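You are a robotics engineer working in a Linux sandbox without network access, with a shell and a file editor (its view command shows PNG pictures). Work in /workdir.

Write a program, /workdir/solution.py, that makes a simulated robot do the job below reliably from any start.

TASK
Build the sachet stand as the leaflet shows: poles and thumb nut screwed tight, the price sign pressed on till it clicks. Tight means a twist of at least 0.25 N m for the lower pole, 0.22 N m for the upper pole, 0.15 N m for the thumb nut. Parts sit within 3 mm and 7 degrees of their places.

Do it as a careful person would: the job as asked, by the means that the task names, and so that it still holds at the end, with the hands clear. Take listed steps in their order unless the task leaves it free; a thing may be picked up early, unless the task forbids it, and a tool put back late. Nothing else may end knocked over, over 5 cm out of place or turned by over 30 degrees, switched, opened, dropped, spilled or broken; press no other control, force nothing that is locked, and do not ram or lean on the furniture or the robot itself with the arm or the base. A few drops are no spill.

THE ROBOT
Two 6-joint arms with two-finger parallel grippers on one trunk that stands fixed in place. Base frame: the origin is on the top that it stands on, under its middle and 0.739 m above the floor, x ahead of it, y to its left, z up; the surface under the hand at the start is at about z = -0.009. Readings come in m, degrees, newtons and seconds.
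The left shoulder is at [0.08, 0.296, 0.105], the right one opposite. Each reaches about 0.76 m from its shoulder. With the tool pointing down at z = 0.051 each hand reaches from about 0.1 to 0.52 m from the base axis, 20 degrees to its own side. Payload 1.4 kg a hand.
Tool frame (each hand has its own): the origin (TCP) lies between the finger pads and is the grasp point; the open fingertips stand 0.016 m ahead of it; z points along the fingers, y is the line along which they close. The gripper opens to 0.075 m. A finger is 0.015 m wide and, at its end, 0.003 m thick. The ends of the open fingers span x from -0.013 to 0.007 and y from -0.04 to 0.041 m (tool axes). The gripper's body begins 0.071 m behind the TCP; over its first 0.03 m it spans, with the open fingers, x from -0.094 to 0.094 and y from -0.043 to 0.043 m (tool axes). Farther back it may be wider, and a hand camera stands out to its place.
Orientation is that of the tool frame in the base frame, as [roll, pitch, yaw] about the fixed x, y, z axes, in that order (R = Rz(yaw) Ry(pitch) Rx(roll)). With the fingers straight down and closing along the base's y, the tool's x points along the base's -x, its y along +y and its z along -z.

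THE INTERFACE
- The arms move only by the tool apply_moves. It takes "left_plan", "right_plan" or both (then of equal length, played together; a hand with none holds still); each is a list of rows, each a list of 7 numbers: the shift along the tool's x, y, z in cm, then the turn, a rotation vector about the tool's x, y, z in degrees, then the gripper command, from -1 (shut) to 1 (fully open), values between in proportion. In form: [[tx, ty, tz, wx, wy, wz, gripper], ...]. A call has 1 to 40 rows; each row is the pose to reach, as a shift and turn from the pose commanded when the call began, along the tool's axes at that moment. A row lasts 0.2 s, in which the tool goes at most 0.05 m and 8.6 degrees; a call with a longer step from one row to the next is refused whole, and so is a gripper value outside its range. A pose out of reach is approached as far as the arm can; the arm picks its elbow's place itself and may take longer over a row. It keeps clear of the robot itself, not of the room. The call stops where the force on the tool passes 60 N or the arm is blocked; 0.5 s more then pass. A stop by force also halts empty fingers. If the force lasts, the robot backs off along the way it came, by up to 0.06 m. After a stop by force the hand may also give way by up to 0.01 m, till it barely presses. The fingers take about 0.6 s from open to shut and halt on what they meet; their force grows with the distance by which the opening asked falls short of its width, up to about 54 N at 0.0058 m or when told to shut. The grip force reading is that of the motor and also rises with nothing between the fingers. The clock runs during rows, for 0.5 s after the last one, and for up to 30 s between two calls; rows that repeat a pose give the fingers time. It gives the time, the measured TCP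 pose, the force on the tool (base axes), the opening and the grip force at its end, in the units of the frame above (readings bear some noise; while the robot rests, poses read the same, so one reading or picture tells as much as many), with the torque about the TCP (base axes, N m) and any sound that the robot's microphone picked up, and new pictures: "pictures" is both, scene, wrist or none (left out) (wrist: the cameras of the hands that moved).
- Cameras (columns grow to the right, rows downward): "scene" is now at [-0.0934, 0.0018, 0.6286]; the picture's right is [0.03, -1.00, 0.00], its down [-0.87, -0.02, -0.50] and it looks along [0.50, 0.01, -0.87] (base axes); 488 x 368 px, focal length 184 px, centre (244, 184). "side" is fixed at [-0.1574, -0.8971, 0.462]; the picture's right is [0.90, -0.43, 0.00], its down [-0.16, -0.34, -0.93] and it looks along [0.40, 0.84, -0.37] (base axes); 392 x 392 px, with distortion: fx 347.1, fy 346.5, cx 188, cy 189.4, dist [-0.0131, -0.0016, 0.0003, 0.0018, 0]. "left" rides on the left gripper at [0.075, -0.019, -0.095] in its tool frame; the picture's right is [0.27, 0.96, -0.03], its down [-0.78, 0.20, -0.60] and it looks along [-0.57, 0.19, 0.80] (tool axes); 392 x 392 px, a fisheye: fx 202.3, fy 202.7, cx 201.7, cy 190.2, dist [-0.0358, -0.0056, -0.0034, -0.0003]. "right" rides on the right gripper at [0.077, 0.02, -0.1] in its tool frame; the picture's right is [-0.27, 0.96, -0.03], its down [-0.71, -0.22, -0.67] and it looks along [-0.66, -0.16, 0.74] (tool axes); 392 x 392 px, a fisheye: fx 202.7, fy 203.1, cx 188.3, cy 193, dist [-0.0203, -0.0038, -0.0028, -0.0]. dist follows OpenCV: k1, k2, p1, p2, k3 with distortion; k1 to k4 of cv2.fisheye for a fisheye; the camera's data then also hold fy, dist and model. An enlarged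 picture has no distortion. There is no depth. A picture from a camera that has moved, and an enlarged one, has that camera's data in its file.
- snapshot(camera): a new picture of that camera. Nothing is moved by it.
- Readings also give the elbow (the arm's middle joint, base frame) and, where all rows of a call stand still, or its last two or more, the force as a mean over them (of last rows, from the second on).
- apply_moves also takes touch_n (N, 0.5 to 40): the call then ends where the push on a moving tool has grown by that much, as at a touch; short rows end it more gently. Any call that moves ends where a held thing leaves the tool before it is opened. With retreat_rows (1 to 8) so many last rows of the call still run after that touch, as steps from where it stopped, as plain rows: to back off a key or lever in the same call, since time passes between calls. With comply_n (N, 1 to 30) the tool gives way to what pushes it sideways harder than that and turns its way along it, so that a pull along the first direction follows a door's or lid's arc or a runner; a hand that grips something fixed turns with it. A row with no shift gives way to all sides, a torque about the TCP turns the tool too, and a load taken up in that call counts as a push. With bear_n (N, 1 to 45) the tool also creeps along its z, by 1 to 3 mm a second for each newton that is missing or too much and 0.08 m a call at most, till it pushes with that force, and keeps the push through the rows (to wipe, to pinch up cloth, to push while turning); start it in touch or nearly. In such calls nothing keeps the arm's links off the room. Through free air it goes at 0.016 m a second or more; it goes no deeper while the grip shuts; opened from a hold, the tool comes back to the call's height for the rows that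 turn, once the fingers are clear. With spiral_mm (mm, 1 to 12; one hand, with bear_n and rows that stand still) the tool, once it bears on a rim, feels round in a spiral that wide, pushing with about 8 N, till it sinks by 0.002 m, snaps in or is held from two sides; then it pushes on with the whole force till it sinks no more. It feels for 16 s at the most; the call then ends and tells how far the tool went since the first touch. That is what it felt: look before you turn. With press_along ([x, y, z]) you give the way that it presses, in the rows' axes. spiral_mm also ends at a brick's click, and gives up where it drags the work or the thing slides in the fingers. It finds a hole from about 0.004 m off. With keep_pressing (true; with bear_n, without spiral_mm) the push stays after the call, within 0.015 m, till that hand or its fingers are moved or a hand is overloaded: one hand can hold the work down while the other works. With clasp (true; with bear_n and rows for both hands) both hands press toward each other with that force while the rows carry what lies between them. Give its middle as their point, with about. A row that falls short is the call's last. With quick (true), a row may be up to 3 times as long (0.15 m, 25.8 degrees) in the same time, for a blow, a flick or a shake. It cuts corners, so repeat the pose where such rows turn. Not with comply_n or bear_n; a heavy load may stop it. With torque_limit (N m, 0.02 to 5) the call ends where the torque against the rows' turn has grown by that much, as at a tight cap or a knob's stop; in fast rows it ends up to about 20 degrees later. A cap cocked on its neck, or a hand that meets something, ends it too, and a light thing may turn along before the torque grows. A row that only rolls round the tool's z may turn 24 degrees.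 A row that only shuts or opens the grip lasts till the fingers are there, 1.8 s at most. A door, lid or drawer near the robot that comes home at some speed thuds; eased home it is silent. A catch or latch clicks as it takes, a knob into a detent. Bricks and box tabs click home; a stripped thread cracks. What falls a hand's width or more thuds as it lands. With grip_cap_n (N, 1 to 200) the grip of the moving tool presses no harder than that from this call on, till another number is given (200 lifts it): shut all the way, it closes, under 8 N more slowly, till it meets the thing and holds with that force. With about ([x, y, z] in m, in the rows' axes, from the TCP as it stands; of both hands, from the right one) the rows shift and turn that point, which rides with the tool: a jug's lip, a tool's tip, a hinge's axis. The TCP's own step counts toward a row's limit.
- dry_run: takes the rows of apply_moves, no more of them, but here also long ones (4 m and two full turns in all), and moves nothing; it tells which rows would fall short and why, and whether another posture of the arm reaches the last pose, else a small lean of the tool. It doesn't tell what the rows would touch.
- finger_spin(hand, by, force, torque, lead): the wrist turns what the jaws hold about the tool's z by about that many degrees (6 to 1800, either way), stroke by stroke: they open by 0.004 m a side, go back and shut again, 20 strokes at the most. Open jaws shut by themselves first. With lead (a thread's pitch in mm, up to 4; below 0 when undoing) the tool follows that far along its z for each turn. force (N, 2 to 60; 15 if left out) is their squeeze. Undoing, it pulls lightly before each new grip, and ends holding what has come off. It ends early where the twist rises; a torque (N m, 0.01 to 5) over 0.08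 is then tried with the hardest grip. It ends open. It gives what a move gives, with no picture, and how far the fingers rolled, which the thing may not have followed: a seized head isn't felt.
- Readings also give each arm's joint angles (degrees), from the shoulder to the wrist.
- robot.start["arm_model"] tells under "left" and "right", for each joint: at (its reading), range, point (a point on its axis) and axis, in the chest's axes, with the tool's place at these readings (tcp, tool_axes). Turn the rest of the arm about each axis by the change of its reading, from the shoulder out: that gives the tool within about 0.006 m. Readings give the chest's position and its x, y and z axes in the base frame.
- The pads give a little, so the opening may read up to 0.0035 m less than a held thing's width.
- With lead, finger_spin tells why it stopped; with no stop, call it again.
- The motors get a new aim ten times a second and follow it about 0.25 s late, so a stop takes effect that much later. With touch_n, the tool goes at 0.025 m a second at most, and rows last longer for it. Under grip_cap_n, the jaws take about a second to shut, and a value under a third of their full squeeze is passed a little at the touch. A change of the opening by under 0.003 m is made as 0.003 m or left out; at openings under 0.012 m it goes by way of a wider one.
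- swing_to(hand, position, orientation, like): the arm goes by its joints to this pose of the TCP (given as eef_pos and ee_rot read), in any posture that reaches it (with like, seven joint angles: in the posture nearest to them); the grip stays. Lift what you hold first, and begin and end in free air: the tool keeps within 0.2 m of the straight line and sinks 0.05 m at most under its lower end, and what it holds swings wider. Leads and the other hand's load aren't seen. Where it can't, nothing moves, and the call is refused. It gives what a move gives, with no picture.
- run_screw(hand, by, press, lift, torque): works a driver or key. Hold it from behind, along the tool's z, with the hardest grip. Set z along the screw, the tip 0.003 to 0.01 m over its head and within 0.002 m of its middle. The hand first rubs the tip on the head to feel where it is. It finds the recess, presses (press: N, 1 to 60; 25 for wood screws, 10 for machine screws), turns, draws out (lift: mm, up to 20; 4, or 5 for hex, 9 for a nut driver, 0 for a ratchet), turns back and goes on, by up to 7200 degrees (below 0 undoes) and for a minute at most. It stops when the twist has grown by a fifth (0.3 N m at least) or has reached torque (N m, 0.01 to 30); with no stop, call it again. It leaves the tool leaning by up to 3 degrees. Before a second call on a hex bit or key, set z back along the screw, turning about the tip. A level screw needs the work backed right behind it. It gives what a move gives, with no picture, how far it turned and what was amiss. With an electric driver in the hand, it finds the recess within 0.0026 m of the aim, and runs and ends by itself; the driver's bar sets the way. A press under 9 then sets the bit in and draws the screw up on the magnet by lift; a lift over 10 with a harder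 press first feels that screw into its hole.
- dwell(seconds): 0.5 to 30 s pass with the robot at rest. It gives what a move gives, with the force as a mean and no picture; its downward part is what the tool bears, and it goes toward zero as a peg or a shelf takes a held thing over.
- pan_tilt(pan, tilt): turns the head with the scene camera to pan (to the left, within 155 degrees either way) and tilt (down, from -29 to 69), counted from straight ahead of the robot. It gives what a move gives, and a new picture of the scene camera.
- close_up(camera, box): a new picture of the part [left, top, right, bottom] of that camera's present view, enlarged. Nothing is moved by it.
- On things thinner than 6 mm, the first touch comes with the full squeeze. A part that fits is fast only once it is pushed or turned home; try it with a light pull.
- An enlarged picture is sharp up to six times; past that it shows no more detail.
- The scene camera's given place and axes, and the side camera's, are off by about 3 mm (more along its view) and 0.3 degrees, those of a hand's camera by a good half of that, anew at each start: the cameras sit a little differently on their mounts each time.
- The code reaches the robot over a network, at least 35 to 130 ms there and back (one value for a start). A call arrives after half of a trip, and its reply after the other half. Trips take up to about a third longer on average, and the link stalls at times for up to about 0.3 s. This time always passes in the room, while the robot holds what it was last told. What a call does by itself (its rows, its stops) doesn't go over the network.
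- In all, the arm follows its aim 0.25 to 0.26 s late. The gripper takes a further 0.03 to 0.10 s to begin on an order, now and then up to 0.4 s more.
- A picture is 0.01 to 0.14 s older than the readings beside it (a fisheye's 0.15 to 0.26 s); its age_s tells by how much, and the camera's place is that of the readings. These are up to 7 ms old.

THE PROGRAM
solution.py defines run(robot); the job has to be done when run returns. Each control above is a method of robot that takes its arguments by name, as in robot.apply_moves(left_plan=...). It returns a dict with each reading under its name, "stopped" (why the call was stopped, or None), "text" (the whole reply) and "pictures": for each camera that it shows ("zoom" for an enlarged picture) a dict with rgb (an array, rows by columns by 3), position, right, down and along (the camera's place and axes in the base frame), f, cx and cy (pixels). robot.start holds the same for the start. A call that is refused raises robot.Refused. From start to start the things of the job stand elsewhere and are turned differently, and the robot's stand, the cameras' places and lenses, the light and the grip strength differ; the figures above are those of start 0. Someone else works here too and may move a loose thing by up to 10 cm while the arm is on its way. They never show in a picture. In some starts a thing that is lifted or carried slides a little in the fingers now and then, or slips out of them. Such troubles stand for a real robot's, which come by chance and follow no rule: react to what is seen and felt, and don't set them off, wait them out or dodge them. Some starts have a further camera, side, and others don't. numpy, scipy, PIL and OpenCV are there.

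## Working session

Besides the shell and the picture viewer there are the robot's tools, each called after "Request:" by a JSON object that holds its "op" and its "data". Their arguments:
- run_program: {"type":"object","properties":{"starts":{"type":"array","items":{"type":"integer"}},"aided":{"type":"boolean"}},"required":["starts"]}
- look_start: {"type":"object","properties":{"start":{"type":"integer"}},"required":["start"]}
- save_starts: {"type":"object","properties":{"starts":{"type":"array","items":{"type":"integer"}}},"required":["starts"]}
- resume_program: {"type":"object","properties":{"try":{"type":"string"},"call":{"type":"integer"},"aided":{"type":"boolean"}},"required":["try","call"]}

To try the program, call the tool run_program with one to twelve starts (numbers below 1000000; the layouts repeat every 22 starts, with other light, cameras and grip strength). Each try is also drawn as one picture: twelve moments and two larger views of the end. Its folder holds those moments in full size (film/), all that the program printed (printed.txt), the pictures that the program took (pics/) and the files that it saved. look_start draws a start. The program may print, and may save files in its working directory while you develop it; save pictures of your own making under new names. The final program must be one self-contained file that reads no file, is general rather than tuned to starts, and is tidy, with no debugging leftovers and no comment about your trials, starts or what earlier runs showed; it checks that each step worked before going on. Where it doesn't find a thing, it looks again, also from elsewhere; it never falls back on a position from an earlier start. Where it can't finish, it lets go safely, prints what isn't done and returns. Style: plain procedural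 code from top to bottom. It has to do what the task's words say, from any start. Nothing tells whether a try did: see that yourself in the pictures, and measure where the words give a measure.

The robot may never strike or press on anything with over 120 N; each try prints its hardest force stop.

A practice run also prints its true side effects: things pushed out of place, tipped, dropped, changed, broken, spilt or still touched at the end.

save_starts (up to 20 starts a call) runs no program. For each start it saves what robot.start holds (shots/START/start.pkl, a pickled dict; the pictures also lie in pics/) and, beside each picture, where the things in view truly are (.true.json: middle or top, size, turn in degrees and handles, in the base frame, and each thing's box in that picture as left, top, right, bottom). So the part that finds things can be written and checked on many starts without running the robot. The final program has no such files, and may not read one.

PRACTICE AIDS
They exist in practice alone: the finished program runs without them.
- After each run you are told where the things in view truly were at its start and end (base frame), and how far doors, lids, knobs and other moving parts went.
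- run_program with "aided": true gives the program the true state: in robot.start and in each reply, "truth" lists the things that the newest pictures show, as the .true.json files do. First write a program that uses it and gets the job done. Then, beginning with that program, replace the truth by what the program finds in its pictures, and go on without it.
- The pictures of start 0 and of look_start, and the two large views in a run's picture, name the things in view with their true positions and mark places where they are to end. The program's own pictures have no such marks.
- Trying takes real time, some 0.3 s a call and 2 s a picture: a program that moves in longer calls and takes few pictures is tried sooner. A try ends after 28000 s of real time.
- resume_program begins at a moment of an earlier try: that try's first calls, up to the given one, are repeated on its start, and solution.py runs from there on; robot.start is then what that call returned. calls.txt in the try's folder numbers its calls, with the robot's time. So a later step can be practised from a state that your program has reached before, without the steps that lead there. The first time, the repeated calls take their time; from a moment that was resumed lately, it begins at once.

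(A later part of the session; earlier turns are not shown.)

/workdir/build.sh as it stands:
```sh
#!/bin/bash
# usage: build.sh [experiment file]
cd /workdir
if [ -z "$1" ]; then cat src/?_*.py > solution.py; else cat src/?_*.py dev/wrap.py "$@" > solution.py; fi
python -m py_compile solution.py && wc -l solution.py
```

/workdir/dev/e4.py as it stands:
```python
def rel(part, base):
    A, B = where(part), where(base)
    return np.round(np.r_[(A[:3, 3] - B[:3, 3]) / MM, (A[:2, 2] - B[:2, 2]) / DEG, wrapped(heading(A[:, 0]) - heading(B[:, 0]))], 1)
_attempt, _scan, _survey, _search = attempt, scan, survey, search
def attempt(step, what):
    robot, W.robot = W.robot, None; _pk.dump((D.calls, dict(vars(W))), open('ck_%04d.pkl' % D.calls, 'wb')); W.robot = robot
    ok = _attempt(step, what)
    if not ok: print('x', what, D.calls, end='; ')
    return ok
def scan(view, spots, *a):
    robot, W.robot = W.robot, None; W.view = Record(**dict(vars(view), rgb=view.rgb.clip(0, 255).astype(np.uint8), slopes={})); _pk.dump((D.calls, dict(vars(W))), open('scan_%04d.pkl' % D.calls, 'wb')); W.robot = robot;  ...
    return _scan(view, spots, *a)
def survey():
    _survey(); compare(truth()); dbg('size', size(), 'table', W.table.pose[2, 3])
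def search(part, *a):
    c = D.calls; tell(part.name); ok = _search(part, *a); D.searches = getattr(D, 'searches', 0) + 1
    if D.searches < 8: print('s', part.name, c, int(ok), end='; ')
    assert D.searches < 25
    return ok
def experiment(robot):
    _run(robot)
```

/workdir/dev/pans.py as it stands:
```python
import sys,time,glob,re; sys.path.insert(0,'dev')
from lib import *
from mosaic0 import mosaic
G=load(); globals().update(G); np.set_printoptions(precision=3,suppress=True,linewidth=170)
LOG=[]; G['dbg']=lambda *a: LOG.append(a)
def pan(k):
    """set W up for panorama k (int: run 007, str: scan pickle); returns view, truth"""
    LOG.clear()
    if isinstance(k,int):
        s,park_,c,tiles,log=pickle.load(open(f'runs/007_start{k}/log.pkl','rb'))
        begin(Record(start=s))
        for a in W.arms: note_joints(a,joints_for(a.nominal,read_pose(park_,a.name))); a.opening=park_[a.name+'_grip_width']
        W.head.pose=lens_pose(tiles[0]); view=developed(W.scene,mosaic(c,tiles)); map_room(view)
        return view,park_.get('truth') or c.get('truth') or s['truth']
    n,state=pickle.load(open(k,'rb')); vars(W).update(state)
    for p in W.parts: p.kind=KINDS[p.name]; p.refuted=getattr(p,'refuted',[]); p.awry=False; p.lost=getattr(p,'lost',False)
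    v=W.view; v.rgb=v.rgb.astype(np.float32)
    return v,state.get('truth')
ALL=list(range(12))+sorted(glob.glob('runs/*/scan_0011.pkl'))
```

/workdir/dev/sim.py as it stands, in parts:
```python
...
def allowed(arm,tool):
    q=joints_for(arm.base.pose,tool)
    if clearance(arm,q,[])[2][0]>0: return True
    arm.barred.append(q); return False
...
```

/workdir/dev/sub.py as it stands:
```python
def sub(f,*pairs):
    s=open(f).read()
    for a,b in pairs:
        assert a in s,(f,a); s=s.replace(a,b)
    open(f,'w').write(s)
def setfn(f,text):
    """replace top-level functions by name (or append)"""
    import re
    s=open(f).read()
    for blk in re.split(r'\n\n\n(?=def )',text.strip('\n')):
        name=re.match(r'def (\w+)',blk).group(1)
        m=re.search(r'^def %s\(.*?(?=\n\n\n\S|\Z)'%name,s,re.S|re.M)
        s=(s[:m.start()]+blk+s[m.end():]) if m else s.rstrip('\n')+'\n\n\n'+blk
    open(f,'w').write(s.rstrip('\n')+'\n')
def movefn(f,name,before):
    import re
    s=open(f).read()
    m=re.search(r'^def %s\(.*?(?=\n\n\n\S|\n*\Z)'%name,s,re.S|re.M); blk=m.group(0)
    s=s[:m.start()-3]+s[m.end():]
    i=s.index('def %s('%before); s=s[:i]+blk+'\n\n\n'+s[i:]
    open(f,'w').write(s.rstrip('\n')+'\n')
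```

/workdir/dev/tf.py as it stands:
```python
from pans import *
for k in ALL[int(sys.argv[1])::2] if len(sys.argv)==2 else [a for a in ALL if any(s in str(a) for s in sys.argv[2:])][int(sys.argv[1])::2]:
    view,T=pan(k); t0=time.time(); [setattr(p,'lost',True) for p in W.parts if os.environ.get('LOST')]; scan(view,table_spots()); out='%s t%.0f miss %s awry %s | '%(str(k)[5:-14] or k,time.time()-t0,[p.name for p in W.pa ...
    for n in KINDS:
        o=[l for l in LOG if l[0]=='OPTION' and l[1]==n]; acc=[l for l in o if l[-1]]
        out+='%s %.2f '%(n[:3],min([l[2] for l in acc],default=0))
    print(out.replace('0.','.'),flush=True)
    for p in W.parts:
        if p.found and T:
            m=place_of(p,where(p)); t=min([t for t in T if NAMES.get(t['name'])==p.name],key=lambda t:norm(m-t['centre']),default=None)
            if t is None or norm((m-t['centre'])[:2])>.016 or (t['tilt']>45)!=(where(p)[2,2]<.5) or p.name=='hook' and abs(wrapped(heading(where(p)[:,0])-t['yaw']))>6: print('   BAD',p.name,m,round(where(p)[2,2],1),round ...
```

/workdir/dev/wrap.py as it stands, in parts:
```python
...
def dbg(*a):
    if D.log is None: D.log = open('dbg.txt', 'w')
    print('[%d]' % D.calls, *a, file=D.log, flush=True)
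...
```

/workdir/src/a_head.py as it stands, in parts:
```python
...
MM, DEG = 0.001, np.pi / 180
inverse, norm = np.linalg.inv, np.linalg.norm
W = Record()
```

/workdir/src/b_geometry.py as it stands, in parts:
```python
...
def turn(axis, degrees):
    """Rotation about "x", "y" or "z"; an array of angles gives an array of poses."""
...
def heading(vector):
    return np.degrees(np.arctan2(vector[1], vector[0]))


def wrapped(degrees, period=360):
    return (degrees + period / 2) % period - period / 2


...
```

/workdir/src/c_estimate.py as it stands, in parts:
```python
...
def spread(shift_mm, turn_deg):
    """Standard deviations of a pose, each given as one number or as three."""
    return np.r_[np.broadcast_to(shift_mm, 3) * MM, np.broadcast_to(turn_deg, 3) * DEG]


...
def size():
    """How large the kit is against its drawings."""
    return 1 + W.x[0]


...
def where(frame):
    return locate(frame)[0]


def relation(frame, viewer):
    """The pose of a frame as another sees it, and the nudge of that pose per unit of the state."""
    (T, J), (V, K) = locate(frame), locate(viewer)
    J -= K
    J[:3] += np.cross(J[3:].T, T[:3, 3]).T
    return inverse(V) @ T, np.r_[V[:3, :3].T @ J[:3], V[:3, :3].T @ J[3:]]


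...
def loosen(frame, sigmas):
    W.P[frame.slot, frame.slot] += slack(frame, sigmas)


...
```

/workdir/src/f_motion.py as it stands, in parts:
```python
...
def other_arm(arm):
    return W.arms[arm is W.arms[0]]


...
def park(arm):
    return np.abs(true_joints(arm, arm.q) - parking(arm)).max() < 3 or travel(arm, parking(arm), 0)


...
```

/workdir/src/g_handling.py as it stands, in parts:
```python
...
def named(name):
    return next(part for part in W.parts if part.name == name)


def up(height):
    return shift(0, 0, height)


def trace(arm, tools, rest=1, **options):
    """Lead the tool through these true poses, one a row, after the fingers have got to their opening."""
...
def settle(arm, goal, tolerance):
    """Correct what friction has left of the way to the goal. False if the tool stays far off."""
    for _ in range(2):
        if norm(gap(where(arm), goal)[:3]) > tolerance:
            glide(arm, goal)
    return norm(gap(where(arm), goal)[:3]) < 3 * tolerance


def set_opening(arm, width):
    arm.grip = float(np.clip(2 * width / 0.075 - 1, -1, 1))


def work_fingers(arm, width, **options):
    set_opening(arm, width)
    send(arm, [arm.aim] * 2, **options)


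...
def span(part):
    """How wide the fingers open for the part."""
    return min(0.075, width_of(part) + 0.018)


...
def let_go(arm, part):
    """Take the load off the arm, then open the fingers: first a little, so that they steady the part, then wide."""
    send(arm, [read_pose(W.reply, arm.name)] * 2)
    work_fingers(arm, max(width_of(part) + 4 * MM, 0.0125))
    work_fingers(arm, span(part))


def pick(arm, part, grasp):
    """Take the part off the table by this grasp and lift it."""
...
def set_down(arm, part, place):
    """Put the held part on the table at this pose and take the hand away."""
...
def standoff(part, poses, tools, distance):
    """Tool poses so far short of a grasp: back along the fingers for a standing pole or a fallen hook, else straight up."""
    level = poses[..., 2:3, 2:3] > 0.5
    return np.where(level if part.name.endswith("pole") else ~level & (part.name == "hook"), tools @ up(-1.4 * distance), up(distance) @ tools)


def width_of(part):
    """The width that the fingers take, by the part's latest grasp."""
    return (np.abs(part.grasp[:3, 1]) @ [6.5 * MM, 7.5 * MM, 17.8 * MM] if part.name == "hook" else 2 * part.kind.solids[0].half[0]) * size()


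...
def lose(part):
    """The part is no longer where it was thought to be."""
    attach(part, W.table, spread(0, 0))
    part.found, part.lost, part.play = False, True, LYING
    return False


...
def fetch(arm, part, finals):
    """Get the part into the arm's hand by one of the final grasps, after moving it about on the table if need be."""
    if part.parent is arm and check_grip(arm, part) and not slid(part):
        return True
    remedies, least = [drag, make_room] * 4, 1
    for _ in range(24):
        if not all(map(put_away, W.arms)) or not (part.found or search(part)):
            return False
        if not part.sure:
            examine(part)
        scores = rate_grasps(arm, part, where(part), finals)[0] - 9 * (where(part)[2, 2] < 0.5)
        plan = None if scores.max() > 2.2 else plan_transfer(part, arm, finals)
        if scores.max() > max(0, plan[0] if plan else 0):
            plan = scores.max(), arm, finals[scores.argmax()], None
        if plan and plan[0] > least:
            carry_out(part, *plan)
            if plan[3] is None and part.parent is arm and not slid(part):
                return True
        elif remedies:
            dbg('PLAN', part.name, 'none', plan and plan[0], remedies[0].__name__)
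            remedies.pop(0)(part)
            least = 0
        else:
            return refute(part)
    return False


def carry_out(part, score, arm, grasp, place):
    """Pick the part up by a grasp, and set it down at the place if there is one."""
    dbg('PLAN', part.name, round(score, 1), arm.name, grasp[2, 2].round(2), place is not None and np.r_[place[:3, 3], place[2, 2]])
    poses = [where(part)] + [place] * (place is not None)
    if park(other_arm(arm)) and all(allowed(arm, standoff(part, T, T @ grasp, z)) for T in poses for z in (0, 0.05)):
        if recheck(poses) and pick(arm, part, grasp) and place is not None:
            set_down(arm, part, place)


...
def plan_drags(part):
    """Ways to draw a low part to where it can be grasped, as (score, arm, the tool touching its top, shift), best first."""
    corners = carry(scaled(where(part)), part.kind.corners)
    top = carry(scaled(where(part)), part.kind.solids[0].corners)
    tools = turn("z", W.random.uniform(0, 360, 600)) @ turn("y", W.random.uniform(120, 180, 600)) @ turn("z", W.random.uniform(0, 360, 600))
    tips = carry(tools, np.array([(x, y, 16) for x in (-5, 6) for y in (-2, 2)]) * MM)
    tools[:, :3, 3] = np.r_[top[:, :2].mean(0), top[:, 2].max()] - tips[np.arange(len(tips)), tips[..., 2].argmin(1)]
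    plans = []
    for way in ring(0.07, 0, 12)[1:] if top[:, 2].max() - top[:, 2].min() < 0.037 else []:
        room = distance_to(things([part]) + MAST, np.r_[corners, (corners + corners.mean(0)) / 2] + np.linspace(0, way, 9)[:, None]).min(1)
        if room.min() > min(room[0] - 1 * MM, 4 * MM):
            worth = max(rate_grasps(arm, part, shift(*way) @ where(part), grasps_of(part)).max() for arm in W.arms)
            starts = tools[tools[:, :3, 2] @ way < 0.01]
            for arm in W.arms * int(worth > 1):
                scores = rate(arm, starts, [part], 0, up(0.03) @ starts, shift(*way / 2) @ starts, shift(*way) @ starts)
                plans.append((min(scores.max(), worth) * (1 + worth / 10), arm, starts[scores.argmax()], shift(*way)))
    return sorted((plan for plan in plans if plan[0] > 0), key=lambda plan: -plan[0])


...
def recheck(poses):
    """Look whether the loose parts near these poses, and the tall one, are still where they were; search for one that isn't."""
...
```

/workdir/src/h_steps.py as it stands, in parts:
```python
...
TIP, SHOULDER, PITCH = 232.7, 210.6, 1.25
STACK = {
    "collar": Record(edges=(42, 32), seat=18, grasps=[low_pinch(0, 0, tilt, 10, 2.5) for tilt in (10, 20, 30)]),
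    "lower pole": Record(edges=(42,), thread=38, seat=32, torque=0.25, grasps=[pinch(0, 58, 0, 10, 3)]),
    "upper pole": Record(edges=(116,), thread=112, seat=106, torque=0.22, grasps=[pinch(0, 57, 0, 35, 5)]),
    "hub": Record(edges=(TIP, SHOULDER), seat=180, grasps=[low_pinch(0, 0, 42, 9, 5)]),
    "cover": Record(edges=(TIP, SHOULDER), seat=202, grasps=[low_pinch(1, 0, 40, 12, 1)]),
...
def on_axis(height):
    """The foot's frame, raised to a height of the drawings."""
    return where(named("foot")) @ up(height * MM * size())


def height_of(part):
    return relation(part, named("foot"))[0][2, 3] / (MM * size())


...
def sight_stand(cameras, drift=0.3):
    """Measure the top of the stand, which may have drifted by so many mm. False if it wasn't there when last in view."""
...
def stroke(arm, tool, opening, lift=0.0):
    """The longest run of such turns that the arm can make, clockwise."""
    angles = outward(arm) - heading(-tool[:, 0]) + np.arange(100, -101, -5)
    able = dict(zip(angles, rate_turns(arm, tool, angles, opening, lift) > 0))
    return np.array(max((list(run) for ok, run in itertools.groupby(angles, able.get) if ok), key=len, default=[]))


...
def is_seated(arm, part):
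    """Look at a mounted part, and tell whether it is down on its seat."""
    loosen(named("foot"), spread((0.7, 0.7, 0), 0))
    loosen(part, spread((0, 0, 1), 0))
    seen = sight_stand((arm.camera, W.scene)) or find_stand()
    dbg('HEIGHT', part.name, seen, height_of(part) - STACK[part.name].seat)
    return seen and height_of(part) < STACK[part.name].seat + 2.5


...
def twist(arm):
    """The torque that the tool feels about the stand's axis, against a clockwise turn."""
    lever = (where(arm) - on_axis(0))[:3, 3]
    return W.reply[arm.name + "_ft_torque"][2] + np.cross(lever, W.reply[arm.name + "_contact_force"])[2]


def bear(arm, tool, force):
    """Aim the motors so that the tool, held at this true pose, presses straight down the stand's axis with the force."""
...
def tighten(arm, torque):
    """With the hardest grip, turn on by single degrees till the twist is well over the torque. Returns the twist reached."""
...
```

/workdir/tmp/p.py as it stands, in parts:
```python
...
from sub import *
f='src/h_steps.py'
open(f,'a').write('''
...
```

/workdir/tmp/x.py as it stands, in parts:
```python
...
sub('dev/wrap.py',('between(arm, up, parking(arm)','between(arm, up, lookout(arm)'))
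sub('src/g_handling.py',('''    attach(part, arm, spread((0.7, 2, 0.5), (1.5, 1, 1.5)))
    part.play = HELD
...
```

```bash
cd /workdir && python - <<'E'
import sys; sys.path.insert(0,'dev')
from sub import *
F='src/g_handling.py'
sub(F,('''        if plan and plan[0] > least:
            carry_out(part, *plan)
''','''        if plan and plan[0] > least and carry_out(part, *plan):
'''),("remedies, least = [drag, make_room] * 4, 1","remedies, least = [drag, drag, make_room] * 3, 1"))
setfn(F,'''def carry_out(part, score, arm, grasp, place):
    """Pick the part up by a grasp, and set it down at the place if there is one. False if the robot won't go there."""
    dbg('PLAN', part.name, round(score, 1), arm.name, grasp[2, 2].round(2), place is not None and np.r_[place[:3, 3], place[2, 2]])
    poses = [where(part)] + [place] * (place is not None)
    able = park(other_arm(arm)) and all(allowed(arm, standoff(part, T, T @ grasp, z)) for T in poses for z in (0, 0.05))
    if able and recheck(poses) and pick(arm, part, grasp) and place is not None:
        set_down(arm, part, place)
    return able''')
F='src/h_steps.py'
setfn(F,'''def tighten(arm, torque, force):
    """With the hardest grip, press and turn on by single degrees till the twist is well over the torque. Returns the twist reached."""
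    work_fingers(arm, 0, grip_cap_n=200)
    tool, twists = inverse(on_axis(0)) @ where(arm), []
    while len(twists) < 18 and sum(value > torque + 0.17 for value in twists) < 2 and max(twists, default=0) < torque + 0.25:
        bear(arm, on_axis(0) @ turn("z", -1 - len(twists)) @ tool, force)
        twists.append(twist(arm))
    dbg('TIGHT', np.array(twists), W.reply[arm.name + "_contact_force"])
    bear(arm, where(arm), 0)
    return max(twists)


def run_down(arm, part):
    """Turn the part stroke by stroke with a light grip till it resists; then tighten it. True if it is tight."""
    job, resists, force = STACK[part.name], False, 8
    for count in range(70):
        tool = up(height_of(part) * MM * size()) @ job.grasps[0]
        angles = stroke(arm, tool, span(part))
        if len(angles) < 6:
            return False
        sits = resists or height_of(part) < job.seat - 0.8
        now = angles.mean() + wrapped(heading(-relation(arm, named("foot"))[0][:, 0]) - angles.mean())
        set_opening(arm, span(part))
        trace(arm, on_axis(0) @ turn("z", np.linspace(now, angles[0], int(abs(angles[0] - now) / 7) + 2)) @ tool, rest=2)
        if sits or count % 3 == 0:
            loosen(part, spread((0, 0, 0.4), (0, 0, 10)))
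            if not sight_stand([arm.camera] + [W.scene] * bool(sits), 2 if sits else 0.5) or height_of(part) > job.thread + 8:
                return False
        if sits and height_of(part) < job.seat + 2.5:
            settle(arm, on_axis(0) @ turn("z", angles[0]) @ tool, 1.2 * MM)
            if tighten(arm, job.torque, force) > job.torque + 0.1:
                let_go(arm, part)
                return True
            force = min(force + 5, 18)
        set_opening(arm, 0)
        whole = trace(arm, on_axis(0) @ turn("z", angles) @ tool, free=False, grip_cap_n=17 if part.name == "nut" else 22, torque_limit=0.2)
        dbg('TWIST', count, whole, round(twist(arm), 2), 'h', round(height_of(part) - job.seat, 1), len(angles))
        if arm.opening < width_of(part) / 2:
            return lose(part)
        resists = not whole or twist(arm) > 0.18
        swept = 90 + wrapped(angles[0] - heading(-relation(arm, named("foot"))[0][:, 0]) - 90)
        part.pose = up(-PITCH * MM * swept / 360) @ turn("z", -swept) @ part.pose
    return False''')
sub(F,('''    loosen(named("foot"), spread((0.7, 0.7, 0), 0))
    loosen(part, spread((0, 0, 1), 0))
    seen = sight_stand((arm.camera, W.scene)) or''','''    loosen(part, spread((0, 0, 1), 0))
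    seen = sight_stand((arm.camera, W.scene), 1.5) or'''))
E
./sim2 30 42 0.25 | grep -E 'retry|FAIL|\[\(|Error|File' | cut -c1-250; ./par dev/tf.py | grep -vE "miss \[\] awry \[\]" | cut -c1-200
```

```text
36 picks 38 drags 0 [8.   0.29 0.  ] cpu 5  retry:collar FAIL collar [([0.154, -0.242], 174, 90)] 
41 picks 44 drags 0 [7.   0.4  0.09] cpu 5  retry:hub FAIL hub [([0.194, 0.295], -43, 90)] 
0 t15 miss ['sign'] awry [] | foo .65 col .94 low .74 upp .77 hub .68 hoo .85 cov .82 nut .79 sig .00 
2 t17 miss ['sign', 'hook'] awry [] | foo .70 col .91 low .74 upp .77 hub .74 hoo .81 cov .84 nut .79 sig .00 
6 t15 miss ['hub'] awry [] | foo .62 col .91 low .66 upp .77 hub .00 hoo .88 cov .83 nut .81 sig .84 
   BAD sign [0.501 0.227 0.014] 1.0 -14 ([0.517, 0.229, 0.009], -167.0, 0)
020_start27 t25 miss ['hub', 'hook', 'hook', 'hook'] awry [] | foo .71 col .91 low .75 upp .83 hub .00 hoo .83 cov .82 nut .78 sig .88 
   BAD lower pole [0.343 0.371 0.006] 0.0 58 ([0.328, 0.356, 0.011], -124.0, 90)
5 t17 miss ['hub', 'hook', 'hook', 'hook'] awry [] | foo .67 col .84 low .73 upp .81 hub .00 hoo .85 cov .89 nut .74 sig .81 
020_start24 t20 miss ['sign', 'hook'] awry [] | foo .57 col .84 low .82 upp .79 hub .70 hoo .84 cov .82 nut .73 sig .00 
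020_start28 t19 miss ['hub'] awry [] | foo .69 col .94 low .64 upp .83 hub .00 hoo .87 cov .86 nut .81 sig .81 
```

```bash
cd /workdir && sed -i 's/if top\[:, 2\].max() - top\[:, 2\].min() < 0.037 else/if np.ptp(top[:, 2]) < 0.065 else/; s/"""Ways to draw a low part to/"""Ways to draw a part that is not tall to/' src/g_handling.py && ./build.sh dev/e4.py
```

```text
2227 solution.py
```

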